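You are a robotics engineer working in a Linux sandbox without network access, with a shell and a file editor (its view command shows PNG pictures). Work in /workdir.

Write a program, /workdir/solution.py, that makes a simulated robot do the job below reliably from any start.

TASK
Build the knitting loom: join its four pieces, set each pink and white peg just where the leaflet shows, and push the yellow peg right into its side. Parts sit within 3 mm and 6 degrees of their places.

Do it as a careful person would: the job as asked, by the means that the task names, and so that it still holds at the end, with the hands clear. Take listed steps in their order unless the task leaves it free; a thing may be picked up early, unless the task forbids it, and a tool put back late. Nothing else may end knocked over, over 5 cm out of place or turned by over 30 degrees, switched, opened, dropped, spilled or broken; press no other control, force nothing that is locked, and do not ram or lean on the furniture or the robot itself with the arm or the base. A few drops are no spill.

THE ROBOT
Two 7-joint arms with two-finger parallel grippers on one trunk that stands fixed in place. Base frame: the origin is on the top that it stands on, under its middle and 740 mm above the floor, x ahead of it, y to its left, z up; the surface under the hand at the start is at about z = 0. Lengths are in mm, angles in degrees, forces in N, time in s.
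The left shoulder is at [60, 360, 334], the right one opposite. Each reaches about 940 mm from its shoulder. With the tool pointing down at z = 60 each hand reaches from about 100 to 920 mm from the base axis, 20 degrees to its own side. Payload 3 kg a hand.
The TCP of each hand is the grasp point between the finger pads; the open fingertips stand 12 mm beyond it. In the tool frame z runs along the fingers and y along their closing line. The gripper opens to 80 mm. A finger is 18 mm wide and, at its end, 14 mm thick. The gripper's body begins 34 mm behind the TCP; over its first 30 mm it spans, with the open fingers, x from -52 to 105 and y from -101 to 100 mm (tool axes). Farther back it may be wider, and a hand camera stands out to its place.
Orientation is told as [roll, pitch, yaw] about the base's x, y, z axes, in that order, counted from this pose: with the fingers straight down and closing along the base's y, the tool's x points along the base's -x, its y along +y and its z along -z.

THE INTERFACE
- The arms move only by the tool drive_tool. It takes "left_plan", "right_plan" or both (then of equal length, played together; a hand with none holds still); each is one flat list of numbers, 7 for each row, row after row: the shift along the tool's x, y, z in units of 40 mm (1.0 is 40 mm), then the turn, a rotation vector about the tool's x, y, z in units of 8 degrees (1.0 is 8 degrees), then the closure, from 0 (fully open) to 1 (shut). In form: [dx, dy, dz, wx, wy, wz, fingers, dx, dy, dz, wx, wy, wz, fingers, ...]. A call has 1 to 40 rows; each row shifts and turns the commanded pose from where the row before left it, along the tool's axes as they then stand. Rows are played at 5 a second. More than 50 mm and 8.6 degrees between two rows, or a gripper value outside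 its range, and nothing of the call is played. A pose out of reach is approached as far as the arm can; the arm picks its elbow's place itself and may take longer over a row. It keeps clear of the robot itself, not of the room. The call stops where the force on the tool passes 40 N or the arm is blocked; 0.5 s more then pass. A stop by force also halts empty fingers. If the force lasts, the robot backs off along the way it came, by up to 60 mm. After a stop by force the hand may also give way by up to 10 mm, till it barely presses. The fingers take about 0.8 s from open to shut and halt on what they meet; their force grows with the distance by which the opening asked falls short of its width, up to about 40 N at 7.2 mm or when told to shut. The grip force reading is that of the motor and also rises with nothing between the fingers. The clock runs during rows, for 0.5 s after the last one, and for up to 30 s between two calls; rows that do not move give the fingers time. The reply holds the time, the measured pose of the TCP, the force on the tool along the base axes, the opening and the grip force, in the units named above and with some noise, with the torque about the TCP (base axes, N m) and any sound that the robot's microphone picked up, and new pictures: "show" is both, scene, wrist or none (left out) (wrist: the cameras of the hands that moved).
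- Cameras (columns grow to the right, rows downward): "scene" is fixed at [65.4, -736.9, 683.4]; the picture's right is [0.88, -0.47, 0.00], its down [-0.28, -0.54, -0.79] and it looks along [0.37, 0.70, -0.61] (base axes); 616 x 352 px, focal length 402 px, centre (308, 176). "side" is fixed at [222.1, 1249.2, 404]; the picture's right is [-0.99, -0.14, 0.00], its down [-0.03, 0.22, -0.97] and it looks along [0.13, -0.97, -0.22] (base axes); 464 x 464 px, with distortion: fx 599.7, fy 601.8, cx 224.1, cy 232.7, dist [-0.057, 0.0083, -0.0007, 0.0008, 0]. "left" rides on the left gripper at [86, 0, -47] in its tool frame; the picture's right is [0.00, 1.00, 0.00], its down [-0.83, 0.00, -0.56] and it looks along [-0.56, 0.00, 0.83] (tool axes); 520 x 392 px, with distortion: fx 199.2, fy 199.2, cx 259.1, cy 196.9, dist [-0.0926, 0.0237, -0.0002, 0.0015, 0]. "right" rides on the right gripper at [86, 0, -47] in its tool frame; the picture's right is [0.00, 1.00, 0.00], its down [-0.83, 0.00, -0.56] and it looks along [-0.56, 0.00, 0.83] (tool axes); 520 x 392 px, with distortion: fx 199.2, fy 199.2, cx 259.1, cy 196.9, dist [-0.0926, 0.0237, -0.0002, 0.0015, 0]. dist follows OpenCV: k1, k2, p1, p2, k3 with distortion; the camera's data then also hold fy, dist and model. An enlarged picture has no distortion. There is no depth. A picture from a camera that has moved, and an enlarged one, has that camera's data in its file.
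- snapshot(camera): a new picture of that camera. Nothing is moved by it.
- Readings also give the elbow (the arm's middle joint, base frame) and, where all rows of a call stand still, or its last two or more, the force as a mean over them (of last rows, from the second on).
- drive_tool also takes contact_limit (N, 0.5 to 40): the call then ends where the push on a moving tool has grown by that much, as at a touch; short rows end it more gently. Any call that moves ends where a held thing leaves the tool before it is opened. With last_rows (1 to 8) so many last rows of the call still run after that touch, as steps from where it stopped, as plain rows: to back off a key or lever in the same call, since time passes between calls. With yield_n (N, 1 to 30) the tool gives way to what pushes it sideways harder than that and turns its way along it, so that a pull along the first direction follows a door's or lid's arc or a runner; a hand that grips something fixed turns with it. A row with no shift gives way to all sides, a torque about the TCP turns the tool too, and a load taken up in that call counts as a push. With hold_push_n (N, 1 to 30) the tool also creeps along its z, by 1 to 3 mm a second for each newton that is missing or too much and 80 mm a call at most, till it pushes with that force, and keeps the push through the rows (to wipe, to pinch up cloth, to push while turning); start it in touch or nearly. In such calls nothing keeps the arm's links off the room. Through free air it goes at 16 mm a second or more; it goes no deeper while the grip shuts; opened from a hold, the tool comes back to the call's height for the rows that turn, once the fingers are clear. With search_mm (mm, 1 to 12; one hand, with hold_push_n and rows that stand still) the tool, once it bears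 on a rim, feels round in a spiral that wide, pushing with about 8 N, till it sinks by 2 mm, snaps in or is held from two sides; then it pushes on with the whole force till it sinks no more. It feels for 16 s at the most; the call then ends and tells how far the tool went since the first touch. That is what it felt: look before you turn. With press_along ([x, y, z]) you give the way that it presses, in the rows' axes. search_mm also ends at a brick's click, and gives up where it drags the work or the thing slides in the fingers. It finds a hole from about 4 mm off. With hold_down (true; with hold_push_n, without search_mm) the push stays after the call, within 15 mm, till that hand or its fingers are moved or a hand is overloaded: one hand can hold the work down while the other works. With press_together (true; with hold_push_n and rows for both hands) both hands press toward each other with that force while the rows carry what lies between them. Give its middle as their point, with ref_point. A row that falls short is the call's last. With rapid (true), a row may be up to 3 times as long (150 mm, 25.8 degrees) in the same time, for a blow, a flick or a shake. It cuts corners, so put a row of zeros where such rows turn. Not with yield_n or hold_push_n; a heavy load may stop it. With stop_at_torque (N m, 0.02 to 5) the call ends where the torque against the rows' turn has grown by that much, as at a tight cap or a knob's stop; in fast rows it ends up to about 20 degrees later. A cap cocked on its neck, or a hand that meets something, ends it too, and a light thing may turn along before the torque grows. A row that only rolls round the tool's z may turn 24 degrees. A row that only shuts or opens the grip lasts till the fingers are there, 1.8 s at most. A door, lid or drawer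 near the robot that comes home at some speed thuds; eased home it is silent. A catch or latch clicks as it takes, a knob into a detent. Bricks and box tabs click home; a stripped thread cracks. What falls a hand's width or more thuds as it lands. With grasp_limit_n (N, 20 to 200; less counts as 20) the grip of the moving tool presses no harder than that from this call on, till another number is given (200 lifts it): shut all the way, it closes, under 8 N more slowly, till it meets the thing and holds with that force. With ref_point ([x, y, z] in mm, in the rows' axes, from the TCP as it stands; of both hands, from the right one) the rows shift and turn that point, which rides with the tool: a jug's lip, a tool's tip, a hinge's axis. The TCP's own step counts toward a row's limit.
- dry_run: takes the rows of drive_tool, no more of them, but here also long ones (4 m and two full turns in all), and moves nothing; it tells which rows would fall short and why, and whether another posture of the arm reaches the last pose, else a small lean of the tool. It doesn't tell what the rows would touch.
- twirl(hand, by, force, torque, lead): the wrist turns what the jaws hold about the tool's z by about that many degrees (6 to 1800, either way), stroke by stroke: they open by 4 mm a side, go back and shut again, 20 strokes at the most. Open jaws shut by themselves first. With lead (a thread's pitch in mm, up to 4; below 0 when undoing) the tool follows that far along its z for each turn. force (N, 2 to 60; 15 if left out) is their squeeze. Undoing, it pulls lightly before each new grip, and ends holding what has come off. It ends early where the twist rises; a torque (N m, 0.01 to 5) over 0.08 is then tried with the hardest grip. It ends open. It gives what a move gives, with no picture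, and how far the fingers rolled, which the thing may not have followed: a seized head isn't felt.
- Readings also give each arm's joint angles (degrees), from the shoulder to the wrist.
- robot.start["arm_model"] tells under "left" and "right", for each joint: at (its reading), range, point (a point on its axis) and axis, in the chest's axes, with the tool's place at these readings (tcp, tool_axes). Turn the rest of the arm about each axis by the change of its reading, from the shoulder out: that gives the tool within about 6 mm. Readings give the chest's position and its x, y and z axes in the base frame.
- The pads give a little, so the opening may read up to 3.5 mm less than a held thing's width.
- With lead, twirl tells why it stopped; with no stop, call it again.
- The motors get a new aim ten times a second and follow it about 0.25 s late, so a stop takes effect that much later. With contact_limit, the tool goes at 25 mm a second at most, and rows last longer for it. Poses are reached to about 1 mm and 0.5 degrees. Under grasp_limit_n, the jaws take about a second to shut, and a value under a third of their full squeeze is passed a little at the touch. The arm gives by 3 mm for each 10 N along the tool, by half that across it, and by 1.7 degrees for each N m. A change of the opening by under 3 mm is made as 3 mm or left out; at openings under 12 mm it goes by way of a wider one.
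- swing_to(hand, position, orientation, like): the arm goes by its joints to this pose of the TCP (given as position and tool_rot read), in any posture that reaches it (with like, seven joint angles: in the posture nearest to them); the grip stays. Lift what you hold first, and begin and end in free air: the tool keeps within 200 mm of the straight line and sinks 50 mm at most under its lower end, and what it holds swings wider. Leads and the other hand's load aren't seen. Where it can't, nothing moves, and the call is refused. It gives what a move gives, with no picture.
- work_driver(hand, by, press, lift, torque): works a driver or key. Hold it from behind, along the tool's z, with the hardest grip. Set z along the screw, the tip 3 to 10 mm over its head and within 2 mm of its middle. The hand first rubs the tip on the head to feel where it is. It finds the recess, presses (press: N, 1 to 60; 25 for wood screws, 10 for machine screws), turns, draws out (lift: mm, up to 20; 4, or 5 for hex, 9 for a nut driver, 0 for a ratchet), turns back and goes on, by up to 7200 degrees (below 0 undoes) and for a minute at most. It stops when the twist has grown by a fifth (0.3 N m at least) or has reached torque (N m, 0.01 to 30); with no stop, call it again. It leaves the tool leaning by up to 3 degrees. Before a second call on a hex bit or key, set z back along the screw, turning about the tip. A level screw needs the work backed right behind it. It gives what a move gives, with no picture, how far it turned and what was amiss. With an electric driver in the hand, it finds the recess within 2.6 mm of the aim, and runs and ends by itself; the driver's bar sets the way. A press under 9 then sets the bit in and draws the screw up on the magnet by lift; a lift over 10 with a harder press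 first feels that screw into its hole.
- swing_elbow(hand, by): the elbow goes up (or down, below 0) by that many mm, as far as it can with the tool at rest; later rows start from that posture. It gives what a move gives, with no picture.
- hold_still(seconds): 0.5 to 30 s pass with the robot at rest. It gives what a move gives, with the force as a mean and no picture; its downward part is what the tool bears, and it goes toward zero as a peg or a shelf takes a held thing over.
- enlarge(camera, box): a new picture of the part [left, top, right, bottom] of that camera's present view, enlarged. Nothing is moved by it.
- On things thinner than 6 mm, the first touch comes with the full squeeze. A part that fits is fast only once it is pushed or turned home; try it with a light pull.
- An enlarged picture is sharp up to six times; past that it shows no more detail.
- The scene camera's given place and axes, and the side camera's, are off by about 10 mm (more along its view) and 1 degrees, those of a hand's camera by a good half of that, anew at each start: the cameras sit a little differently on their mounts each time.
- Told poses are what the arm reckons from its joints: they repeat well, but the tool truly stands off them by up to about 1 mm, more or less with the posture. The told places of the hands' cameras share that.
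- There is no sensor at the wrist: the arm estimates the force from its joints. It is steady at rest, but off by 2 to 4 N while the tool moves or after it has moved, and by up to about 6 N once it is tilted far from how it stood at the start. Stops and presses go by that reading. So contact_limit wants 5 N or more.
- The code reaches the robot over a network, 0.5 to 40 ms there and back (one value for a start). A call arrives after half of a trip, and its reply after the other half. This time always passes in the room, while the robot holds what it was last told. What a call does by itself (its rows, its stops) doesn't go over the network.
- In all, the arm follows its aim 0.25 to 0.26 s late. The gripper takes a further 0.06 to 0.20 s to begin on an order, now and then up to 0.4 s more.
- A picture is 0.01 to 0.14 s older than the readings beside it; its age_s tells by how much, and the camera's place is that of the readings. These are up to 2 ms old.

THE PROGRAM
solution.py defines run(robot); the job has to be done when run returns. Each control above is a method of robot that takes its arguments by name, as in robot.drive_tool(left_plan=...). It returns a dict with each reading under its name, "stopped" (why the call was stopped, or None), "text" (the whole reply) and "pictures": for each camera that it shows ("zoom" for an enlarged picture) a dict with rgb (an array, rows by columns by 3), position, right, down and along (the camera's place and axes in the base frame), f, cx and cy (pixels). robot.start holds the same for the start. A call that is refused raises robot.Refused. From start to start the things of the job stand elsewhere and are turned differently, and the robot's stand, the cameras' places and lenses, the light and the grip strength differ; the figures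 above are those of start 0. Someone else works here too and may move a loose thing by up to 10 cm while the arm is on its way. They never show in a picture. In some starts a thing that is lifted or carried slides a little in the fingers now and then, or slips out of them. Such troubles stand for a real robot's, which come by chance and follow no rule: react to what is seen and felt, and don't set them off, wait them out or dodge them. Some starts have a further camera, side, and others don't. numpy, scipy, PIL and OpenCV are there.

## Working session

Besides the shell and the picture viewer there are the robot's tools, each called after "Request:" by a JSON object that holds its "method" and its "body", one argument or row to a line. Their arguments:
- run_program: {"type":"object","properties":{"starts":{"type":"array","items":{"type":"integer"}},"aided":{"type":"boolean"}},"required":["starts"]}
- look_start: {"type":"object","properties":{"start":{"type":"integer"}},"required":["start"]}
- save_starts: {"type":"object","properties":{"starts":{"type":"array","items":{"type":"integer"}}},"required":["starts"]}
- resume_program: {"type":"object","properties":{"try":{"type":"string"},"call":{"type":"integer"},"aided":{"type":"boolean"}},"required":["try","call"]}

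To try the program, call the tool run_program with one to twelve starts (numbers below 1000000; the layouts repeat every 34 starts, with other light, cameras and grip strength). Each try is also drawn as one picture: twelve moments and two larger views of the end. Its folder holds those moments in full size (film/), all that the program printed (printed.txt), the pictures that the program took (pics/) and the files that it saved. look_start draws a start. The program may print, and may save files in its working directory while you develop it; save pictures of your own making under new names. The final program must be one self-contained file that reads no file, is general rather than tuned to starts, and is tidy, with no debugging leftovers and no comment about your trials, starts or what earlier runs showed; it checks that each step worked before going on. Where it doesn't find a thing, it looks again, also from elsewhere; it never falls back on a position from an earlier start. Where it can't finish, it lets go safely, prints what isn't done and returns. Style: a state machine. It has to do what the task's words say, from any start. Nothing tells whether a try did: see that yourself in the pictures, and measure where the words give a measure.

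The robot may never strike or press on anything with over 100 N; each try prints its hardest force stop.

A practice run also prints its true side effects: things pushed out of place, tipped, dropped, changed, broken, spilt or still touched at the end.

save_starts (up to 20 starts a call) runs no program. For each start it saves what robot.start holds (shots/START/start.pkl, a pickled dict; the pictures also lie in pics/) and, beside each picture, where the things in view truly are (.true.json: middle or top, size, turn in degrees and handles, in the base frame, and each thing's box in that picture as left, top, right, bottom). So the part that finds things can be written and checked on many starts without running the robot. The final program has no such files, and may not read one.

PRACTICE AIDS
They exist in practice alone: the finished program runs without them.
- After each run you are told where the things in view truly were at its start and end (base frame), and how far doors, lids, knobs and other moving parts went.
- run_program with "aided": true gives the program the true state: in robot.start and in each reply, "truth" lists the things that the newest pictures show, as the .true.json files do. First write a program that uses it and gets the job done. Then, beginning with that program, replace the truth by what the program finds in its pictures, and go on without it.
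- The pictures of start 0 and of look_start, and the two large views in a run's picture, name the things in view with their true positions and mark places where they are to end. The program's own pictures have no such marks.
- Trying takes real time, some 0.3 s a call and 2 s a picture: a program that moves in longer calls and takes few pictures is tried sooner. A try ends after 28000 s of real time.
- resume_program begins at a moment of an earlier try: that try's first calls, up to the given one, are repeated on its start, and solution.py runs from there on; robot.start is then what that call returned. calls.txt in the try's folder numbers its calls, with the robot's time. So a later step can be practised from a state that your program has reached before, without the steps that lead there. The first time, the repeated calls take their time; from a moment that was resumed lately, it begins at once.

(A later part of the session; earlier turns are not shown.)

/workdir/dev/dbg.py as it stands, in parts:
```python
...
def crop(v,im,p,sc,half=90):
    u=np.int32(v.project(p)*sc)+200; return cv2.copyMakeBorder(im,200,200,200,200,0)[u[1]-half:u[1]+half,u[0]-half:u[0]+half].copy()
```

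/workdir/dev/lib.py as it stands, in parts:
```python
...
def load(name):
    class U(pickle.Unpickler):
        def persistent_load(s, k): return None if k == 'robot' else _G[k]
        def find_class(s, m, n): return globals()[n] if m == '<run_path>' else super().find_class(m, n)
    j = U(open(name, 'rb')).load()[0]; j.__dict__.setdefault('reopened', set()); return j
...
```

```bash
cd /workdir && cat src/60_planning.py
```

```text
# ---------------------------------------------------------------- planning

@dataclass(eq=False)
class Grasp:
    """The tool's pose in a thing's frame; `joints` are the dovetail seats that its camera sees well.

    With a skew the fingers come down turned about the vertical, and swing the thing square as they shut.
    With a roll they come down turned about a peg's axis.  With no opening they come down beside the thing, to shove it.
    """
    pose: np.ndarray
    opening: float
    cost: float
    joints: tuple = ()
    skew: float = 0.0
    roll: float = 0.0

    def on(self, pose):
        """The tool's pose for taking a thing that has this pose."""
        tool = pose @ frame(yaw=self.roll) @ self.pose
        return shifted(frame(yaw=self.skew) @ shifted(tool, -tool[:3, 3]), tool[:3, 3])


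def tip_depth(lean):
    """How far the lowest edge of a leaning fingertip is below the TCP."""
    return 12 * math.cos(math.radians(lean)) + 9 * abs(math.sin(math.radians(lean)))


def roomy(shape, grasps):
    """Those grasps with which the hand's body stays clear of the thing that it holds."""
    return [grasp for grasp in grasps
            if box_distance(carry(inv(grasp.pose), shape.balls[:, :3]), BODY_BOXES).min() > 3]


def with_skews(shape, grasps):
    """The grasps, followed by their skewed forms, which square a thing up less well far from its middle."""
    return grasps + [Grasp(grasp.pose, grasp.opening + 0.65 * abs(skew),
                           grasp.cost + 2 + abs(skew) / 15 + 3 * (norm(grasp.pose[:3, 3] - shape.middle) > 25),
                           skew=skew)
                     for grasp in grasps for skew in (-45, -28, -14, 14, 28, 45)]


LEANS = {0: 0.0, 15: 1.2, -15: 2.0, 30: 2.5, -28: 4.0, 40: 4.0, 47: 5.0}
BAR_GRASPS = with_skews(BAR, roomy(BAR, [
    Grasp(tool_frame(x, 0, 2.5 + tip_depth(lean), yaw, lean), 46, cost + abs(x) / 25,
          ("teal bar",) * (lean in (0, 15) and -20 < x * math.cos(math.radians(yaw)) <= 0))
    for lean, cost in LEANS.items() for x in (0, -19, 19, -45, 45) for yaw in (0, 180)]))
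BEND_GRASPS = roomy(BEND, [
    Grasp(frame(yaw=side * along) @ tool_frame(49.5, 0, 2.5 + tip_depth(lean), -side * 90, lean), 46,
          cost + abs(along) / 60, (seat,) * (lean in (0, 15) and 15 <= along <= 60))
    for lean, cost in LEANS.items() for seat, side in BENDS.items() for along in range(-75, 76, 15)])
TUMBLED_GRASPS = {shape: [replace(grasp, pose=inv(face) @ raised(grasp.pose, 6 * (abs(face[2, 2]) < 0.9)),
                                  opening=max(54, grasp.opening), joints=()) for grasp in grasps for face in faces]
                  for shape, grasps, faces in ((BAR, BAR_GRASPS, [frame(), UPSIDE_DOWN, *ON_SIDE, *ON_EDGE]),
                                               (BEND, BEND_GRASPS, [frame(), UPSIDE_DOWN]))}
UPRIGHT_GRASPS = [Grasp(tool_frame(0, 0, height, 0, lean), 24, cost + more)
                  for height, more in ((34, 0), (41, 3)) for lean, cost in {**LEANS, 55: 6.0}.items()]
LYING_GRASPS = with_skews(PEG, [
    Grasp(inv(lying_pose(frame())) @ tool_frame(x, 0, 1.5 + tip_depth(lean), yaw, lean), 22, cost + more)
    for lean, cost in {0: 0.0, 15: 0.3, -15: 0.6, 30: 0.6, -28: 2.0, 48: 1.0}.items()
    for x, more in ((-6, 2), (0, 0), (10 if lean == 48 else 5, 0), (13, 3)) for yaw in (0, 180)])
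CRADLE_GRASPS = [Grasp(frame(z=along, pitch=-90) @ tool_frame(0, 0, tip_depth(lean) - 5.1, yaw, lean), 26,
                       cost + abs(roll) / 4 + abs(lean) / 12, roll=roll)
                 for lean in (0, 26, -26, 42) for roll in (0, -8, 8)
                 for yaw, along, cost in ((0, 29.6, 1), (180, 28, 0))]
ENDWAYS_GRASPS = [
    Grasp(inv(lying_pose(frame())) @ frame(yaw=yaw) @ tool_frame(lean / 4, 0, 1.2 + tip_depth(lean), 0, lean), 64, 7.0)
    for yaw in (90, -90) for lean in (0, 10, -10)]


def grasps_for(thing):
    if thing.tumbled:
        return TUMBLED_GRASPS[thing.shape]
    if thing.shape is not PEG:
        return BAR_GRASPS if thing.shape is BAR else BEND_GRASPS
    if thing.upright:
        return UPRIGHT_GRASPS
    return (CRADLE_GRASPS if thing.colour == "yellow" else LYING_GRASPS) + ENDWAYS_GRASPS


def workable(tool):
    """Whether the fingers point down steeply enough, and close along a nearly level line."""
    return tool[2, 2] < -0.55 and abs(tool[2, 1]) < 0.35


def suits(grasp, berth):
    """Whether a thing can be put into a berth with this grasp, the camera being high enough to see a hole."""
    if berth.depth == HEIGHT:
        return berth.seat in grasp.joints
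    tool = berth.pose @ grasp.pose
    steep = tool[2, 2] < -0.95 if berth.seat == YELLOW else workable(tool)
    return steep and not grasp.skew and (not berth.hosts or tool[2, 0] > -0.35)


@dataclass(eq=False)
class Task:
    """A thing goes from its origin, which is its pose turned by one of its symmetries, into a berth."""
    thing: Thing
    origin: np.ndarray
    berth: Berth
    arm: Arm
    grasp: Grasp
    cost: float

    @property
    def pick(self):
        return self.grasp.on(self.origin)

    @property
    def over_pick(self):
        return raised(self.pick, 72)

    def over_berth(self, held):
        """The tool's pose from which the berth is looked at first."""
        tool = shifted(self.berth.pose, (self.berth.depth + 9) * self.berth.outward) @ inv(held)
        return raised(tool, 40 if self.berth.seat == YELLOW else 0 if self.thing.shape is PEG else 15)


def rate(room, arm, tool, opening, sight):
    """The cost of having the hand at a pose, where it has to see a point; infinite if it can't be there."""
    if not workable(tool):
        return math.inf
    spare = min(arm.spare_reach(tool), arm.spare_reach(raised(tool, max(0.0, 125 - tool[2, 3]))))
    gap = room.hand_gap(tool, opening, 14) if spare > 0 else 0
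    forearm_gap = room.gap(arm.wrist(tool), [FOREARM_BOX], 40) if gap > 1.2 else -math.inf
    if forearm_gap < -15:
        return math.inf
    return (5 * ramp(gap, 8, 1) ** 2 + 0.5 * ramp(gap, 14, 4) + 6 * ramp(forearm_gap, 40, -15) + 2 * ramp(spare, 25, 0)
            + abs(arm.stance(tool)[3] + 30 * arm.side) / 400
            + ramp(room.sight_gap(sight, carry(raised(tool, 25), MOUNT[:3, 3])), 8, 1))


def cheapest(costs, room, pose):
    """Of some arms and grasps, each with a cost, the best for a thing at this pose: the whole cost and the pair."""
    best = math.inf, None
    for (arm, grasp), own in sorted(costs.items(), key=lambda item: item[1]):
        if own < best[0] - 0.7:
            total = own + rate(room, arm, pose @ grasp.pose, grasp.opening, raised(pose, 22)[:3, 3])
            best = (total, (arm, grasp)) if total < best[0] else best
    return best


def racked(thing):
    return thing.shape is PEG and thing.upright and thing.pose[2, 3] > 5


def postures(thing):
    """The poses in which a thing may be put down on the table with its middle over the origin, the best first."""
    if thing.shape is PEG:
        return [frame()] * (thing.colour != "yellow") + [lying_pose(frame())] * (not thing.upright)
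    others = [*ON_END, *ON_SIDE, UPSIDE_DOWN, *ON_EDGE] if thing.shape is BAR else [ON_RIM, UPSIDE_DOWN]
    poses = [frame(), *others] if thing.tumbled else [frame()]
    return [shifted(pose, carry(pose, thing.shape.middle) * [-1, -1, 0]) for pose in poses]


class Planner:
    """Chooses arms, grasps and places for the things as they stand now."""

    def __init__(self, arms, clutter, things):
        self.arms = arms
        self.clutter = clutter
        self.things = things

    def room(self, without=(), extra=()):
        """The room without some things; the yellow peg's cradle leaves space for the fingers."""
        cradled = any(thing.colour == "yellow" for thing in without)
        things = [thing for thing in self.things if thing not in without and not (cradled and thing.shape is CRADLE)]
        return Room(self.clutter, things + list(extra), self.arms)

    def holds(self, thing, room=None):
        """For each arm and grasp that can take the thing: the cost, and the thing's pose turned to suit it."""
        room = room or self.room([thing])
        poses = [thing.pose @ turn for turn in symmetries(thing)] if thing.shape is PEG else [thing.pose]
        holds = {}
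        for grasp, arm in itertools.product(grasps_for(thing), self.arms):
            if grasp.skew and any(cost < 5 and not other.skew for (_, other), (cost, _) in holds.items()):
                break
            costs = [rate(room, arm, grasp.on(pose), grasp.opening, raised(pose, 22)[:3, 3]) for pose in poses]
            swung = grasp.on(thing.pose) @ inv(grasp.pose)
            if min(costs) < math.inf and not (grasp.skew and room.gap(swung, [thing.shape.box], 5) < 5):
                holds[arm, grasp] = grasp.cost + min(costs), poses[np.argmin(costs)]
        return holds

    def late_holds(self, peg, model):
        """The holds on a loose peg that will be left when the racks are empty and a finished loom stands."""
        movable = [thing for thing in self.things if thing.shape not in (RACK, CRADLE)]
        return self.holds(peg, self.room(movable, model.pieces + model.pegs))

    def hemmed_in(self, thing, model):
        """Whether a lying peg has to be moved before the loom's pegs keep the hands from it."""
        near = thing.shape is PEG and not thing.upright and apart(thing.pose, model.site) < 260
        return near and all(grasp in ENDWAYS_GRASPS for _, grasp in self.late_holds(thing, model))

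    @staticmethod
    def settings(room, arm, grasp, berth):
        """The ways to put a thing into a berth with an arm and a grasp, as (cost, turned berth), the best first."""
        if not suits(grasp, berth):
            return []
        model = Thing(*KINDS.get(berth.seat, (PEG if berth.depth else BEND, "")), berth.pose)
        mouth = raised(berth.pose, 16)[:3, 3]
        ways = [(rate(room, arm, way.pose @ grasp.pose, grasp.opening, mouth), way)
                for way in map(berth.turned, symmetries(model))]
        return sorted((way for way in ways if way[0] < math.inf), key=lambda way: way[0])

    def tasks(self, things, berths):
        """Ways to bring one of the things straight into one of the berths: two for each arm and grasp."""
        room, ways = self.room(things if len(things) == 1 else ()), {}
        for thing in things:
            for hold, (cost, origin) in self.holds(thing).items():
                if hold not in ways:
                    ways[hold] = sorted((way for berth in berths for way in self.settings(room, *hold, berth)[:2]),
                                        key=lambda way: way[0])
                yield from (Task(thing, origin, way, *hold, cost + more) for more, way in ways[hold][:2])

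    def onward(self, thing, berths, better):
        """For the arms and grasps that can bring a thing to one of the berths, or to a better posture, the cost."""
        room = self.room([thing] + [other for other in self.things if {thing.shape, other.shape} <= {BAR, BEND}])
        costs = {}
        for arm, grasp in itertools.product(self.arms, grasps_for(thing)):
            ways = [cost for berth in berths for cost, _ in self.settings(room, arm, grasp, berth)[:1]]
            ways += [4 + 10 * bool(rank) for rank, pose in enumerate(better) if suits(grasp, Berth("", [], pose))]
            if ways:
                costs[arm, grasp] = grasp.cost + min(ways)
        return costs

    def detours(self, thing, berths, model):
        """Ways to put a thing on a free spot, clear of the finished loom, from where it can go on to a berth."""
        room, holds = self.room([thing], model.pieces + model.pegs * (thing.shape is PEG)), self.holds(thing)
        for rank, posture in enumerate(postures(thing)):
            first = {hold: cost for hold, (cost, _) in holds.items() if workable(posture @ hold[1].pose)}
            second = self.onward(replace(thing, pose=posture), berths, postures(thing)[:rank]) if first else {}
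            for spot, cost in self.free_spots(room, thing, first, second) if second else []:
                for yaw in range(0, 360, 30):
                    pose = frame(*spot, 0, yaw) @ posture
                    if room.gap(pose, [thing.shape.box], 15) >= 15 and not in_the_way(replace(thing, pose=pose), model):
                        (there, hold), (further, _) = cheapest(first, room, pose), cheapest(second, room, pose)
                        if there + further < math.inf:
                            yield Task(thing, holds[hold][1], Berth("", [], pose), *hold, cost + there + further)

    def shoves(self, bar):
        """Ways to push a bar, lengthwise or sideways, to where a hand can take it."""
        room, rest = self.room(), self.room([bar])
        leeway = rest.gap(bar.pose, [BAR.box], 10) - 2
        for turn, length in itertools.product((0, 180, 90, 270), (50, 90, 130)):
            course = frame(*bar.place[:2], 0, yaw_of(bar.pose) + turn)
            way, behind = course[:3, 0], 25 - carry(inv(course), bar.bounds)[:, 0].min()
            free = all(rest.gap(shifted(bar.pose, run * way), [BAR.box], 10) >= leeway for run in range(15, length, 20))
            holds = self.holds(replace(bar, pose=shifted(bar.pose, (length - 15) * way)), rest) if free else {}
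            for arm, yaw, lean in itertools.product(self.arms if holds else (), range(0, 360, 30), (0, 15, -15, -28)):
                beside = course @ tool_frame(-behind, 0, 2.5 + tip_depth(lean), yaw, lean)
                grasp = Grasp(inv(bar.pose) @ beside, 0, LEANS[lean])
                cost = grasp.cost + bool(yaw % 90) + length / 60 + min(cost for cost, _ in holds.values())
                for run in (0, length / 2, length):
                    tool, sight = shifted(grasp.on(bar.pose), run * way), raised(bar.pose, 22)[:3, 3]
                    cost += rate(rest if run else room, arm, tool, 0, sight) / 3 if cost < math.inf else 0
                if cost < math.inf:
                    yield Task(bar, bar.pose, Berth("", [], shifted(bar.pose, length * way)), arm, grasp, cost)

    def draws(self, loom, thing):
        """Ways to draw the loom, by a piece or by a peg in front, away from a thing that lies too near it."""
        parts, near = list(loom.parts.values()), cKDTree(thing.balls()[:, :2])
        rest, handles = self.room(parts + [thing]), {part: self.holds(part) for part in loom.pieces + loom.pegs}
        for bearing, length in itertools.product(yaw_of(loom.site) + np.arange(0, 360, 30), (8, 16, 24, 32, 55, 90)):
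            shift = carry(frame(yaw=bearing), [length, 0, 0])
            path = loom.footprint + np.linspace(0, 1, 10)[:, None, None] * shift[:2]
            first, *later = near.query(path)[0].min(1)
            if first > 100 or min(later) < min(first - 1, 3) or rest.free_space(path[1:]).min() < 10:
                continue
            room = self.room(parts + [thing], [replace(part, pose=shifted(part.pose, shift)) for part in parts])
            space = rest.free_space(Loom.finished(shifted(loom.site, shift)).footprint, 40).min()
            after = min((cost for cost, _ in self.holds(thing, room).values()), default=math.inf)
            for part, holds in handles.items() if after < math.inf else ():
                if part in loom.pieces or abs(wrap(heading(part.place - loom.site[:3, 3]) - bearing)) < 25:
                    for (arm, grasp), (cost, origin) in holds.items():
                        goal = shifted(origin, shift)
                        cost += (after + length / 40 + 6 * ramp(space, 110, 30)
                                 + rate(rest, arm, goal @ grasp.pose, grasp.opening, raised(goal, 22)[:3, 3]))
                        if cost < math.inf and not grasp.skew:
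                            yield Task(part, origin, Berth("", [], goal), arm, grasp, cost)

    def resting_place(self, task):
        """Where to put down a thing that can't be set: where it came from, but a peg from a rack on the table."""
        room, hold = self.room([task.thing]), {(task.arm, task.grasp): 0.0}
        places = [(20.0 * racked(replace(task.thing, pose=task.origin)), task.pick @ inv(task.grasp.pose))]
        for spot, cost in self.free_spots(room, task.thing, hold) if places[0][0] else []:
            places += [(cost + cheapest(hold, room, pose)[0], pose)
                       for pose in (frame(*spot, 0, yaw) for yaw in range(0, 360, 30))]
        return min(places, key=lambda place: place[0])[1]

    @staticmethod
    def free_spots(room, thing, *legs):
        """A few roomy spots for a thing, each with a cost, that an arm of each leg of its way reaches with ease."""
        space = np.minimum(room.free_space(FLOOR), room.free_space(FLOOR, 40) - 30)
        strain = np.max([np.min([np.abs(np.linalg.norm(FLOOR - arm.base[:2], axis=1) - 500)
                                 for arm in {arm for arm, _ in leg}], axis=0) for leg in legs], axis=0)
        needed = 40 if thing.shape is PEG else 55
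        costs = (3 * ramp(space, needed + 60, needed) + 3 * ramp(strain, 120, 300)
                 + np.linalg.norm(FLOOR - thing.place[:2], axis=1) / 600)
        costs[(space < needed) | (strain > 290)] = math.inf
        for _ in range(6):
            if costs.min() < math.inf:
                spot = FLOOR[costs.argmin()]
                yield spot, costs.min()
                costs[np.linalg.norm(FLOOR - spot, axis=1) < 80] = math.inf

    def sites(self):
        """Places for the loom that are roomy and in reach, each with a rough cost: the best three for each turn."""
        model = Loom.finished(frame())
        ring = np.vstack([piece.bounds[::3] for piece in model.pieces] + [[(0, 65, 0), (0, -65, 0), (0, 0, 0)]])
        lane = [(x, y, 0) for x in (-5, 43) for y in (-90, -125)]
        holes = [model.parts[seat].pose[:3, 3] for seat in PEG_SEATS]
        spots = FLOOR[(np.abs(FLOOR[:, 1]) < 560) & (FLOOR[:, 0] > 130)]
        pieces = [thing for thing in self.things if thing.shape in (BAR, BEND)]
        teal = [cKDTree(piece.balls()[:, :2]) for piece in pieces if piece.colour == "teal"]
        fetchers = {frozenset(arm for arm, _ in self.holds(peg, self.room(pieces + [peg])))
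                    for peg in self.things if peg.shape is PEG}
        room = self.room(pieces)
        for yaw in range(0, 360, 15):
            rings, rims, seats = (spots[:, None] + carry(frame(yaw=yaw), points)[:, :2]
                                  for points in (ring, [*ring, *lane], holes))
            low, middle, high = (room.free_space(rims, above).min(1) for above in (-1, 40, 75))
            costs = 3 * ramp(low, 70, 20) ** 2 + 2 * ramp(middle, 110, 30) ** 2 + 4 * ramp(high, 140, 50) ** 2
            costs[(low < 20) | (high < 50)] = math.inf
            for piece in teal:
                costs += 1.5 * (piece.query(rings, distance_upper_bound=50)[0].min(1) < SITE_MARGIN + 5)
            radii = {arm: np.linalg.norm(seats - arm.base[:2], axis=2) for arm in self.arms}
            strain = {arm: 8 * ramp(radii[arm].max(1), 745, 785) + 4 * ramp(radii[arm].min(1), 320, 200)
                      for arm in self.arms}
            for arms in filter(None, fetchers):
                costs += np.min([strain[arm] for arm in arms], axis=0)
            for _ in range(3):
                if costs.min() < math.inf:
                    spot = spots[costs.argmin()]
                    yield costs.min(), frame(*spot, 0, yaw)
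                    costs[np.linalg.norm(spots - spot, axis=1) < 45] = math.inf

    def choose_site(self):
        """The site at which all the seats can be served with the least trouble."""
        pieces = [thing for thing in self.things if thing.shape in (BAR, BEND)]
        yellow = of_kind(self.things, PEG, "yellow")
        holds, bare = {piece: self.holds(piece) for piece in pieces}, self.room(pieces)
        best = math.inf, None
        for cost, site in sorted(self.sites(), key=lambda item: item[0]):
            if cost >= best[0] - 2:
                break
            loom = Loom.finished(site)
            full = self.room([thing for thing in self.things if thing.shape not in (RACK, CRADLE)], loom.pegs)
            holds.update({peg: self.late_holds(peg, loom) for peg in yellow})
            costs = {}
            for thing, seat in itertools.product(pieces + yellow, [*PIECES, YELLOW]):
                if (thing.shape, thing.colour) == KINDS[seat]:
                    free = thing.colour == "teal" and in_the_way(thing, loom)
                    detour = 0 if free else 5 if seat == YELLOW else 1.5
                    grasps = grasps_for(replace(thing, pose=frame()) if thing.tumbled else thing)
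                    costs[thing, seat] = min(
                        [grasp.cost + way[0] + min(detour, holds[thing].get((arm, grasp), [math.inf])[0])
                         for arm in self.arms for grasp in grasps
                         for way in self.settings(full if seat == YELLOW else bare, arm, grasp, loom.berth(seat))[:1]],
                        default=math.inf)
            bends = of_kind(pieces, BEND, "teal")
            cost += 3 * sum(self.hemmed_in(thing, loom) for thing in self.things)
            cost += sum(value for (_, seat), value in costs.items() if seat not in BENDS)
            cost += min(sum(costs[pair] for pair in zip(bends, seats)) for seats in itertools.permutations(BENDS))
            best = (cost, site) if cost < best[0] else best
        return best[1]


SITE_MARGIN = 32.0


def in_the_way(thing, loom):
    """Whether a loose thing lies where the pieces of this finished loom and the fingers that lay them will be."""
    distance = cKDTree(loom.footprint).query(thing.balls()[:, :2])[0].min()
    return distance < (SITE_MARGIN / 2 if thing.shape is PEG else SITE_MARGIN)


def vantages(room, arms, point, bearing):
    """Arms and tool poses, the best first, that show a point slantwise from about this bearing."""
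    found = []
    for arm, aside, turn, lean, away in itertools.product(arms, (0, -20, 20, -38, 38), (0, -30, 30, -60, 60),
                                                          (0, 20), (165, 120)):
        eye = point + carry(frame(yaw=bearing + aside), [away, 0, 185])
        tool = tool_frame(*eye, bearing + aside + 180 + turn, lean) @ frame(*-MOUNT[:3, 3])
        x, y, depth = carry(inv(tool @ MOUNT), point)
        if (abs(x) < 0.8 * depth and -0.65 * depth < y < 0.2 * depth and arm.spare_reach(tool) > 10
                and room.hand_gap(tool, OPEN, 25) >= 25 and room.sight_gap(point, eye) > 5):
            found.append((2 * abs(aside) + abs(turn) + lean - away / 2, arm, tool))
    return sorted(found, key=lambda item: item[0])
```

```bash
cd /workdir && grep -l "found no way" runs/0[5-8]*/printed.txt runs/0[5-8]*/log.txt 2>/dev/null; sed -n 1,145p src/70_job.py; sed -n 209,250p src/70_job.py
```

```text
runs/058_start179/printed.txt
runs/065_start0/printed.txt
runs/065_start17/printed.txt
runs/065_start9/printed.txt
runs/066_start4/printed.txt
runs/067_start225/printed.txt
runs/068_start204/printed.txt
runs/068_start207/printed.txt
runs/068_start210/printed.txt
runs/068_start216/printed.txt
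runs/069_start203/printed.txt
runs/069_start208/printed.txt
runs/069_start215/printed.txt
runs/069_start220/printed.txt
runs/070_start203/printed.txt
runs/070_start206/printed.txt
runs/070_start215/printed.txt
runs/070_start218/printed.txt
runs/082_start264/printed.txt
runs/058_start179/log.txt
runs/065_start0/log.txt
runs/065_start17/log.txt
runs/065_start9/log.txt
runs/066_start4/log.txt
runs/068_start204/log.txt
runs/068_start207/log.txt
runs/068_start210/log.txt
runs/068_start216/log.txt
runs/069_start203/log.txt
runs/069_start208/log.txt
runs/069_start215/log.txt
runs/069_start220/log.txt
runs/070_start203/log.txt
runs/070_start206/log.txt
runs/070_start215/log.txt
runs/070_start218/log.txt
# ---------------------------------------------------------------- the job

class State(Enum):
    SURVEY = auto()
    CHOOSE = auto()
    FIND_SIDE_HOLE = auto()
    PLAN_SITE = auto()
    FETCH = auto()
    SLIDE = auto()
    CARRY = auto()
    AIM = auto()
    LAY = auto()
    ENTER = auto()
    SEAT = auto()
    RELEASE = auto()
    CHECK = auto()
    INSPECT = auto()
    RECOVER = auto()
    PARK = auto()
    END = auto()


SURVEY_BEARINGS = {"right": (-80, -45, -10, 25, 60), "left": (-45, -10, 25, 60)}
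MOST_SETBACKS = 10
MOST_TASKS = 60
EASY = 6.0
TOUCH = 10.0
HOVER = 2.5
BITE = 8.5
SEARCH = ((0, 0), (0, 0), (0.9, 0), (-0.9, 0), (0, 0.9), (0, -0.9), (1.8, 0), (-1.8, 0))
FAIR, POOR = 0.55, 0.3
IN_HAND = (1.5, 0.7, 0.7, 0.7, 1.5, 0.7)
SLIPPED = (5, 1, 5, 1.5, 10, 1.5)
TUMBLED = (5, 5, 1.5, 4, 4, 8)
# What may have become of a held thing: how far it has sunk, the slack and the reach of its fit, and how unlikely it is.
SLIPS = ((0, IN_HAND, 2, 0.0), (3, IN_HAND, 2, 0.1), (6, IN_HAND, 2, 0.1), (-3, IN_HAND, 2, 0.1),
         (0, SLIPPED, 9, 0.15), (8, SLIPPED, 12, 0.25))


class Job:
    """The state machine.  Each state has a method of its name, which returns the next state or raises Trouble."""

    def __init__(self, robot):
        self.rig = Rig(robot)
        self.things = []
        self.clutter = None
        self.loom = Loom()
        self.side_hole_sought = False
        self.task = None
        self.gripped = None
        self.held = None
        self.misses = 0
        self.surveys = 0
        self.history = []
        self.most_seated = 0
        self.setbacks = 0
        self.failures = Counter()
        self.reopened = set()

    def run(self):
        state = State.SURVEY
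        while state is not State.END:
            try:
                state = getattr(self, state.name.lower())()
            except Trouble as trouble:
                print(f"{state.name}: {trouble}")
                self.setbacks += 1
                state = State.RECOVER if self.setbacks < MOST_SETBACKS + 3 else State.END
        missing = [seat for seat in KINDS if seat not in self.loom.parts]
        print("Not done: " + ", ".join(missing) if missing else "The loom is built.")

    # -------- finding out

    def survey(self):
        """Maps the table with both cameras and works out how far the loom has got."""
        views = self.sweep((0, 12, -12)[self.surveys % 3])
        plan = Plan(views, WHOLE_TABLE if self.surveys else WORK_AREA)
        if self.clutter is None:
            calibrate_on_fingers(views)
            calibrate_on_things(views, find_flats(plan, 14))
        if len(self.loom.pieces) > 1:
            follow_loom(plan, list(self.loom.parts.values()))
        things = find_flats(plan, 5, self.things)
        if len(self.loom.pieces) < len(PIECES):
            things = review_pieces(plan, things)
        for colour in ("pink", "white", "yellow"):
            things += find_pegs(plan, colour, things, self.things)
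        things += ([cradle_under(peg) for peg in of_kind(things, PEG, "yellow") if on_cradle(peg)]
                   or of_kind(self.things, CRADLE, "wood"))
        self.recognise(things)
        self.things, self.clutter = things, Clutter(views, things)
        self.surveys += 1
        unseen = [kind for kind, count in STOCK.items() if len(of_kind(things, *kind)) < count]
        return State.SURVEY if unseen and self.surveys % 3 else State.CHOOSE

    def sweep(self, shift):
        """Pictures of the whole table, taken at bearings that are shifted by so much."""
        self.clear_away(*self.rig.arms)
        views = []
        for arm in self.rig.arms:
            arm.grip(OPEN)
            for bearing in SURVEY_BEARINGS[arm.name]:
                arm.perch(bearing + shift)
                views += arm.tiles()
            arm.perch(arm.PARKING)
        return views

    def recognise(self, things):
        """Carries what is known over to newly found things: the purple bar's front, and seated pegs now hidden."""
        before, now = ([bar for bar in of_kind(found, BAR, "purple") if not bar.tumbled]
                       for found in (self.things, things))
        if before and now and before[0].pose[:3, 0] @ now[0].pose[:3, 0] < 0:
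            now[0].pose = now[0].pose @ frame(yaw=180)
        stayed = before and now and np.abs(before[0].bounds - now[0].bounds).max() < 20
        loom = Loom.recognised(things, now[0]) if now else Loom()
        for seat in set(self.loom.parts) - set(loom.parts) - set(PIECES):
            if loom.berth(seat) and len(of_kind(things, *KINDS[seat])) < STOCK[KINDS[seat]]:
                things.append(Thing(*KINDS[seat], loom.berth(seat).pose))
                loom.take(seat, things[-1])
        self.loom = loom if len(loom.parts) > 1 or (stayed and self.loom.parts) else Loom()
        self.side_hole_sought &= bool(stayed or self.loom.parts)

    def find_side_hole(self):
        """Looks at a long side of the purple bar, and turns the bar's frame if the hole is on the other."""
        bar = self.some(self.things, BAR, "purple")[0]
        room = self.planner.room()
        choices = []
        for turn in (frame(), frame(yaw=180)):
            hole = bar.pose @ turn @ SIDE_HOLE
            choices += [(cost + 60 * bool(arm.parked), arm, tool, turn)
                        for cost, arm, tool in vantages(room, self.rig.arms, hole[:3, 3], heading(hole[:3, 2]))[:4]]
        for _, arm, tool, turn in sorted(choices, key=lambda choice: choice[0]):
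            if self.can_travel(arm, tool):
                arm.move(*self.way_to(arm, tool))
                view = arm.look(bar.bounds)
                self.refit(bar, view, 6)
                if side_hole_contrast(view, bar.pose @ turn) < 0.08:
                    turn = turn @ frame(yaw=180)
                bar.pose = bar.pose @ turn
                if turn[0, 0] < 0:
                    self.loom = Loom()
                break
        self.side_hole_sought = True
        return State.CHOOSE

            yield from self.best(planner.shoves(due[0]))
        if self.loom.parts:
            yield from self.best(task for thing in due for task in planner.draws(self.loom, thing))

    def best(self, tasks):
        """The most promising tasks; few of them take a thing with the same arm and grasp."""
        kept, alike = [], Counter()
        for task in sorted(tasks, key=self.reluctance):
            alike[task.thing, task.arm, task.grasp] += 1
            kept += [task] * (alike[task.thing, task.arm, task.grasp] <= 3)
        return kept[:36]

    def reluctance(self, task):
        """A task's cost, with what speaks against it now: pegs in a rack can wait, and detours shouldn't repeat."""
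        repeats = sum(old.thing is task.thing and abs(old.berth.pose[2, 2] - task.berth.pose[2, 2]) < 0.5
                      for old in self.history)
        return (task.cost + racked(task.thing) + (3 + 4 * repeats) * (not task.berth.seat) + 0.5 * bool(task.arm.parked)
                + 2.5 * self.failures[task.arm, task.grasp, task.berth.seat] ** 2)

    def can_do(self, task):
        """Whether there is a clear way to the thing and on to its berth, and the arm can follow it."""
        arm, held = task.arm, inv(task.grasp.pose)
        if arm.twisted:
            self.clear_away(arm)
        there = self.planner.room().route(arm, arm.pose, task.over_pick, task.grasp.opening)
        onward = there and self.planner.room([task.thing]).route(arm, task.pick, task.over_berth(held),
                                                                 task.grasp.opening, (task.thing.shape, held))
        if not onward:
            return False
        self.make_room(arm, task.pick, task.berth.pose)
        if arm.can_follow([*there, task.pick, *onward, task.berth.pose @ task.grasp.pose]):
            return True
        if arm.parked:
            return False
        self.clear_away(arm)
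        return self.can_do(task)

    # -------- moving a thing

    def fetch(self):
        """Goes to the thing, finds it anew from above and from close by, and grips it."""
        task, arm = self.task, self.task.arm
```

```bash
cd /workdir && cat dev/lib.py; cat dev/tail.py; ls runs/082_start264 | head; ls runs/082_start264/pics | sed -n '1,12p;600,720p' | tr '\n' ' '
```

```text
import sys, json, glob, os
from PIL import Image
exec(open('/workdir/dev/sol.py').read()); exec(open('/workdir/dev/tail.py').read())
DEV.log = sys.stdout; DEV.state = 'survey'
def pic(path):
    d = json.load(open(path[:-4] + '.json')); d['rgb'] = np.array(Image.open(path).convert('RGB')); return d
def load(name):
    class U(pickle.Unpickler):
        def persistent_load(s, k): return None if k == 'robot' else _G[k]
        def find_class(s, m, n): return globals()[n] if m == '<run_path>' else super().find_class(m, n)
    j = U(open(name, 'rb')).load()[0]; j.__dict__.setdefault('reopened', set()); return j
_PM = {}
def callpic(run, call):
    """the picture taken at a call of a run"""
    if run not in _PM:
        calls = [int(l.split()[0]) for l in open(f'/workdir/runs/{run}/calls.txt') if 'enlarge' in l]
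        files = sorted(glob.glob(f'/workdir/runs/{run}/pics/*_zoom.png'), key=lambda f: int(os.path.basename(f).split('_')[0]))
        _PM[run] = dict(zip(calls[::-1], files[::-1]))
    return pic(_PM[run][call])
def before(run, call, state):
    fs = sorted(glob.glob(f'/workdir/runs/{run}/st*_{state}.pkl'))
    return load([x for x in fs if int(x.split('/st')[-1][:4]) < call][-1])
def swept(run, k=-1):
    """the job and the views of a sweep"""
    j = load(sorted(glob.glob(f'/workdir/runs/{run}/st*_swept.pkl'))[k])
    return j, [View(callpic(run, c), *rest) for c, *rest in j.dev_views]
import resource, pickle, os, time, io, traceback
np.set_printoptions(precision=2, suppress=True, linewidth=200)
class DEV: calls = 0; state = ''; log = None; job = None; n = 0; t0 = time.time()
def say(*a):
    DEV.log.write(' '.join(str(round(float(x), 2)) if isinstance(x, float) else str(x) for x in a) + '\n'); DEV.log.flush()
_G = {k: v for k, v in globals().items() if isinstance(v, (type, Prism, Turned))}
for _n in ('BAR_GRASPS', 'BEND_GRASPS', 'UPRIGHT_GRASPS', 'LYING_GRASPS', 'CRADLE_GRASPS', 'ENDWAYS_GRASPS'):
    for _k, _g in enumerate(globals()[_n]): _G[f'{_n}{_k}'] = _g
for _s, _n in ((BAR, 'TBAR'), (BEND, 'TBEND')):
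    for _k, _g in enumerate(TUMBLED_GRASPS[_s]): _G[f'{_n}{_k}'] = _g
_ID = {id(v): k for k, v in _G.items()}
def dev_dump(job, name):
    class P(pickle.Pickler):
        def persistent_id(s, o): return 'robot' if o is job.rig.robot else _ID.get(id(o))
    keep = job.rig.readings; job.rig.readings = {k: v for k, v in keep.items() if k != 'pictures'}
    P(open(name, 'wb')).dump((job, DEV.calls, DEV.state)); job.rig.readings = keep
def dev_load(name, robot):
    class U(pickle.Unpickler):
        def persistent_load(s, k): return robot if k == 'robot' else _G[k]
    return U(open(name, 'rb')).load()
_call = Rig.call
def call(self, control, **a):
    DEV.calls += 1
    r = _call(self, control, **a)
    if r.get('stopped') or r.get('sound'): say('    !', DEV.calls, control, (r.get('stopped') or '')[:90], r.get('sound') or '', [(r.get(h + '_position'), r.get(h + '_wrist_force')) for h in ('right', 'left') if h + '_plan' in a])
    if control == 'dry_run' and 'every' not in r['text']: say('    dry', r['text'][:200])
    return r
Rig.call = call
_fit = fit_shape
def fit_shape(shape, colours, guess, views, slack, reach, others=(), axes=np.eye(4)):
    f = _fit(shape, colours, guess, views, slack, reach, others, axes)
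    if len(views) == 1 and DEV.state != 'survey':
        v = views[0]; sc = 1.5
        if not hasattr(v, 'im'): v.im = cv2.resize(v.rgb[..., ::-1], None, fx=sc, fy=sc, interpolation=cv2.INTER_CUBIC); v.nm = f'd{DEV.calls:04d}_{DEV.state}.jpg'
        c = visible_contour(v, shape, f.pose, others)
        for u in v.project(carry(f.pose, c.points)): cv2.circle(v.im, tuple(int(x) for x in np.clip(((u+.5)*sc-.5)*16, -1e6, 1e6)), 14, (0, 0, 255), -1, cv2.LINE_AA, 4)
        for m in f.matches:
            for u, e in zip(m.pixels, m.misses(f.pose)):
                if abs(e) < .9: cv2.circle(v.im, tuple(int(x) for x in ((u+.5)*sc-.5)*16), 16, (0, 255, 0), -1, cv2.LINE_AA, 4)
        cv2.imwrite(v.nm, v.im)
        mid = carry(guess, shape.middle); d = axes[:3, :3].T @ (carry(f.pose, shape.middle) - mid)
        say('      fit', DEV.calls, type(shape).__name__[0], '+'.join(sorted(colours)), 'r', reach, 'q', f.quality, 'n', sum(m.sought for m in f.matches), d, axes[:3, :3].T @ untwist(f.pose @ inv(guess))[3:])
    return f
_measure = Job.measure
def measure(self):
    p = _measure(self); say('    meas', untwist(p), 'F', self.task.arm.force, 'w', self.task.arm.width); return p
Job.measure = measure
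def _wrap(name):
    f = getattr(Job, name)
    def g(self):
        DEV.state = name
        if name in ('choose', 'fetch', 'recover', 'inspect', 'carry'): dev_dump(self, f'st{DEV.calls:04d}_{name}.pkl')
        say(name.upper(), 'call', DEV.calls, 'clock', self.rig.readings['clock'], 'real', round(time.time() - DEV.t0))
        try: r = f(self)
        except Trouble as t: say('  TROUBLE', t); print('call', DEV.calls, end=' '); raise
        t = self.task
        if name == 'choose' and t:
            st = t.arm.stance
            say('  task', t.thing.name, t.origin[:3, 3].round(), '->', t.berth.seat or 'spot', t.berth.pose[:3, 3].round(), t.arm.name, 'cost', t.cost, 'pick', st(t.pick).round(), 'put', st(t.berth.pose @ t.grasp.pose).round())
        if name == 'plan_site': say('  site', self.loom.site[:2, 3], yaw_of(self.loom.site))
        if name == 'survey':
            say('  found', dict(Counter(x.colour + ('' if x.shape is PEG else '_f') for x in self.things)), 'lying', sum(x.shape is PEG and not x.upright for x in self.things) - 1, 'seated', len(self.loom.parts), 'MB', resource.getrusage(0).ru_maxrss // 1024)
        if name == 'aim' and t.berth.seat == 'teal bar':
            a, b = map(open_socket, t.berth.hosts, BENDS); say('  gap error', norm(a - b) - 125.0, [wrap(yaw_of(h.pose) - yaw_of(t.berth.pose) - k) for h, k in zip(t.berth.hosts, (0, 180))])
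        return r
    setattr(Job, name, g)
for _s in State:
    if _s is not State.END: _wrap(_s.name.lower())
_take = Loom.take
def take(self, seat, thing):
    if DEV.state == 'check' and seat != 'purple bar': say('  seated', seat, 'misfit', self.misfit(seat, thing), carry(inv(self.berth(seat).pose), thing.pose[:3, 3]))
    _take(self, seat, thing)
Loom.take = take
_try = Arm.try_move
def try_move(self, *p, **k):
    if DEV.state == 'release' and k.get('contact_limit'): say('  rock')
    return _try(self, *p, **k)
Arm.try_move = try_move
_shc = side_hole_contrast
def side_hole_contrast(v, p):
    c = _shc(v, p); say('  side hole contrast', c); return c
_picture = Arm.picture
def picture(self, box):
    v = _picture(self, box); v.call = DEV.calls; return v
Arm.picture = picture
_sweep = Job.sweep
def sweep(self, shift):
    views = _sweep(self, shift)
    self.dev_views = [(v.call, v.camera, v.reading, v.width, v.robot_balls) for v in views]
    dev_dump(self, f'st{DEV.calls:04d}_swept.pkl'); del self.dev_views
    return views
Job.sweep = sweep
def run(robot):
    DEV.log = open('log.txt', 'w')
    if 'arm_model' in robot.start and robot.start['clock'] == 0: job = Job(robot)
    else:
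        words = min((l.split() for l in open('/workdir/dev/resume.txt') if l.strip()), key=lambda w: abs(dev_load(w[0], robot)[0].rig.readings['clock'] - robot.start['clock']))
        job, DEV.calls, state = dev_load(words[0], robot); job.__dict__.setdefault('reopened', set())
        if len(words) > 1: globals()['MOST_TASKS'] = len(job.history) + int(words[1])
        if len(words) > 2: exec(open(words[2]).read(), globals()); state = globals().get('state', state)
        job.rig.readings.update(robot.start)
        first = getattr(Job, state); sv = Job.survey
        def once(self): Job.survey = sv; return first(self)
        Job.survey = once
    try: job.run()
    except Exception: say(traceback.format_exc()); raise
    print('tasks', len(job.history), 'setbacks', sum(1 for l in open('log.txt') if 'TROUBLE' in l), 'calls', DEV.calls, 'clock', job.rig.readings['clock'], 'real', round(time.time() - DEV.t0))
Camera.mount = MOUNT
Arm.force = property(lambda self: self.reading('wrist_force'))
_move = Arm.move
def move(self, *p, **k):
    start = self.pose; q0 = self.reading('joint angles')
    try: return _move(self, *p, **k)
    except Trouble:
        say('    MOVE', self.name, 'from', self.stance(start).round(), q0, 'way', [None if x is None else self.stance(x).round().tolist() for x in p], 'at', self.stance(self.pose).round(), self.reading('joint angles'), 'other', self.other.parked)
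        say('    TEXT', self.rig.readings['text'][:700].replace('\n', ' | '))
        raise
Arm.move = move
calls.txt
film
film.png
pics
printed.txt
solution.py
000_left.json 000_left.png 000_right.json 000_right.png 000_scene.json 000_scene.png 000_side.json 000_side.png 008_zoom.json 008_zoom.png 009_zoom.json 009_zoom.png 666_zoom.png 671_zoom.json 671_zoom.png 672_zoom.json 672_zoom.png 673_zoom.json 673_zoom.png 674_zoom.json 674_zoom.png 676_zoom.json 676_zoom.png 677_zoom.json 677_zoom.png 678_zoom.json 678_zoom.png 679_zoom.json 679_zoom.png 681_zoom.json 681_zoom.png 682_zoom.json 682_zoom.png 683_zoom.json 683_zoom.png 684_zoom.json 684_zoom.png 686_zoom.json 686_zoom.png 687_zoom.json 687_zoom.png 688_zoom.json 688_zoom.png 689_zoom.json 689_zoom.png 691_zoom.json 691_zoom.png 692_zoom.json 692_zoom.png 693_zoom.json 693_zoom.png 694_zoom.json 694_zoom.png 698_zoom.json 698_zoom.png 699_zoom.json 699_zoom.png 700_zoom.json 700_zoom.png 701_zoom.json 701_zoom.png 703_zoom.json 703_zoom.png 704_zoom.json 704_zoom.png 705_zoom.json 705_zoom.png 706_zoom.json 706_zoom.png 708_zoom.json 708_zoom.png 709_zoom.json 709_zoom.png 710_zoom.json 710_zoom.png 711_zoom.json 711_zoom.png 713_zoom.json 713_zoom.png 714_zoom.json 714_zoom.png 715_zoom.json 715_zoom.png 716_zoom.json 716_zoom.png 722_zoom.json 722_zoom.png 725_zoom.json 725_zoom.png 736_zoom.json 736_zoom.png 737_zoom.json 737_zoom.png 738_zoom.json 738_zoom.png 739_zoom.json 739_zoom.png 741_zoom.json 741_zoom.png 742_zoom.json 742_zoom.png 743_zoom.json 743_zoom.png 744_zoom.json 744_zoom.png 746_zoom.json 746_zoom.png 747_zoom.json 747_zoom.png 748_zoom.json 748_zoom.png 749_zoom.json 749_zoom.png 751_zoom.json 751_zoom.png 752_zoom.json 752_zoom.png 753_zoom.json 753_zoom.png 754_zoom.json 754_zoom.png 756_zoom.json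 756_zoom.png 757_zoom.json 757_zoom.png 758_zoom.json 758_zoom.png 759_zoom.json 759_zoom.png 763_zoom.json 763_zoom.png 764_zoom.json 764_zoom.png 
```

```bash
cd /workdir && cat runs/058_start179/printed.txt runs/067_start225/printed.txt; cat src/50_world.py | sed -n 1,260p
```

```text
call 150 CHOOSE: found no way to set the right bend
call 212 CARRY: the right hand did not arrive: stopped in row 16 (right hand): the held thing left the tool; the commanded pose is now the measured one
call 617 FETCH: the white peg is not where it was
The loom is built.
tasks 21 setbacks 3 calls 760 clock 957.5 real 1393
CARRY: the right hand did not arrive: stopped in row 4 (right hand): the held thing left the tool; the commanded pose is now the measured one
CHOOSE: found no way to set the white peg 6
The loom is built.
# ---------------------------------------------------------------- keeping clear

WRIST_BOX = ((-55, 55), (-55, 55), (-300, -150))
FOREARM_BOX = ((-50, 50), (-55, 130), (-50, 50))
TRUNK_BALLS = np.array([[0, 0, z, 52] for z in (0, 25, 50)] + [[45, y, 95, 30] for y in (-12, 12)]
                       + [[30 - z / 5, 0, z, 45] for z in range(100, 701, 30)], float)
COLUMN_BALLS = np.array([[-85, 0, 0, 108], [60, 0, 334, 98]] + [[0, 0, z, 98] for z in range(0, 361, 30)], float)
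FLOOR = np.mgrid[60:640:15, -930:660:15].reshape(2, -1).T.astype(float)


def lowest_points(pose, boxes):
    boxes = np.asarray(boxes, float)
    return carry(pose, boxes.mean(2))[:, 2] - np.ptp(boxes, axis=2) @ np.abs(pose[2, :3]) / 2


class Room:
    """The obstacles at one moment, and the questions that a plan asks about them."""
    CELL = 4.0
    CORNER = np.array([-200.0, -1200.0])

    def __init__(self, clutter, things, arms):
        self.wall, self.table = clutter.wall, clutter.outline
        self.large = np.vstack([TRUNK_BALLS] + [COLUMN_BALLS + [*arm.base, 0] for arm in arms])
        self.small = np.vstack([clutter.balls] + [thing.balls() for thing in things])
        self.tree = cKDTree(self.small[:, :3])
        self.spaces = {}

    def gap(self, pose, boxes, limit):
        """The least distance, up to the limit, from boxes at this pose to an obstacle."""
        boxes = np.asarray(boxes, float)
        middles, sizes = carry(pose, boxes.mean(2)), np.ptp(boxes, axis=2)
        spans = np.linalg.norm(sizes, axis=1) / 2 + limit + 8
        near = set().union(*self.tree.query_ball_point(middles, spans, return_sorted=False))
        balls = np.vstack([self.large, self.small[list(near)]])
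        to_balls = box_distance(carry(inv(pose), balls[:, :3]), boxes) - balls[:, 3:]
        to_wall = self.wall[2] - middles[:, :2] @ self.wall[:2] - sizes @ np.abs(self.wall[:2] @ pose[:2, :3]) / 2
        return min(limit, to_balls.min(), to_wall.min() - 10)

    def hand_gap(self, pose, width, limit):
        boxes = hand_boxes(width) + [WRIST_BOX]
        lowest = lowest_points(pose, boxes)
        return -1.0 if lowest[:6].min() < 0.5 or lowest[6:].min() < 6 else self.gap(pose, boxes, limit)

    def sight_gap(self, point, eye):
        """How closely the line of sight to a point passes an obstacle."""
        line = point + np.outer(np.arange(20, 90, 6), (eye - point) / norm(eye - point))
        distances, nearest = self.tree.query(line)
        return (distances - self.small[nearest, 3]).min()

    def free_space(self, places, above=-1.0):
        """For places on the table, the distance to its edge or to an obstacle that rises above a height."""
        if above not in self.spaces:
            self.spaces[above] = self._map_space(above)
        space = self.spaces[above]
        cells = np.clip(np.int32(np.round((places - self.CORNER) / self.CELL)), 0, np.array(space.shape[::-1]) - 1)
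        return space[cells[..., 1], cells[..., 0]]

    def _map_space(self, above):
        free = np.zeros((550, 275), np.uint8)
        cv2.fillPoly(free, [np.int32((self.table - self.CORNER) / self.CELL)], 1)
        if above > 0:
            free[:, :int((self.wall[2] - self.CORNER[0]) / self.CELL)] = 1
        balls = np.vstack([self.large, self.small])
        balls = balls[balls[:, 2] + balls[:, 3] > above]
        for column, row, radius in np.unique(np.int32(np.round(np.c_[balls[:, :2] - self.CORNER, balls[:, 3]]
                                                               / self.CELL)), axis=0).tolist():
            cv2.circle(free, (column, row), radius, 0, -1)
        return cv2.distanceTransform(free, cv2.DIST_L2, 5) * self.CELL

    def route(self, arm, start, goal, width, load=None, high=False):
        """Poses that lead up, round the arm's base and down to the goal; None if there is no clear way.

        A load is a shape and its pose in the hand.  Everything passes above the height of a peg.
        """
        def hang(pose):
            lowest = lowest_points(pose, hand_boxes(width)).min()
            return pose[2, 3] - (min(lowest, carry(pose @ load[1], load[0].bounds)[:, 2].min()) if load else lowest)

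        def clear(pose):
            return (self.hand_gap(pose, width, 16) >= 16
                    and (load is None or self.gap(pose @ load[1], [load[0].box], 12) >= 12))

        first, last = arm.stance(start), arm.stance(goal)
        least = max(hang(start), hang(goal))
        for height, radius in itertools.product((least + 85, least + 160, 300)[high:], (None, 420, 340)):
            ends = [np.r_[stance[:2], max(stance[2], height), stance[3:]] for stance in (first, last)]
            corners = ends if radius is None else [ends[0], *(np.r_[s[0], radius, s[2:]] for s in ends), ends[1]]
            way = [arm.pose_at(corners[0])]
            for a, b in zip(corners, corners[1:]):
                span = np.abs(b - a) * [math.radians(max(a[1], b[1])) / 110, 1 / 110, 1 / 110, 1 / 24, 1 / 24, 1 / 24]
                count = math.ceil(max(span.max(), abs(b[0] - a[0] + b[3] - a[3]) / 24, 1e-3))
                way += [arm.pose_at(stance) for stance in np.linspace(a, b, count + 1)[1:]]
            if all(arm.spare_reach(pose) > -3 for pose in way[1:]) and all(clear(pose) for pose in way[1:-1]):
                return [way[0], None, *way[1:], None, goal]
        return None
```

```bash
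cd /workdir && cat > /tmp/v.py <<'E'
import json,glob,os,numpy as np
from PIL import Image, ImageDraw
run='runs/082_start264/pics/'
fs=sorted(glob.glob(run+'*_zoom.png'),key=lambda f:int(os.path.basename(f).split('_')[0]))
P=np.array([326,-824,6.])
out=[]
for f in fs:
    n=int(os.path.basename(f).split('_')[0])
    if not (n<50 or 616<n<730): continue
    d=json.load(open(f[:-4]+'.json'))
    r=P-np.array(d['position']); z=r@d['along']
    if z<=0: continue
    u=d['cx']+d['f']*(r@d['right'])/z; v=d['cy']+d['f']*(r@d['down'])/z
    im=Image.open(f).convert('RGB')
    if 0<u<im.width and 0<v<im.height:
        s=110*d['f']/z
        c=im.crop((int(u-s),int(v-s*.75),int(u+s),int(v+s*.75))).resize((320,240),Image.BICUBIC)
        ImageDraw.Draw(c).text((2,2),str(n),fill=(255,255,0)); out.append(c)
W=4;H=(len(out)+W-1)//W
m=Image.new('RGB',(320*W,240*H))
for i,c in enumerate(out): m.paste(c,(320*(i%W),240*(i//W)))
m.save('/tmp/b.png'); print(len(out))
E
python3 /tmp/v.py
```

```text
14
```

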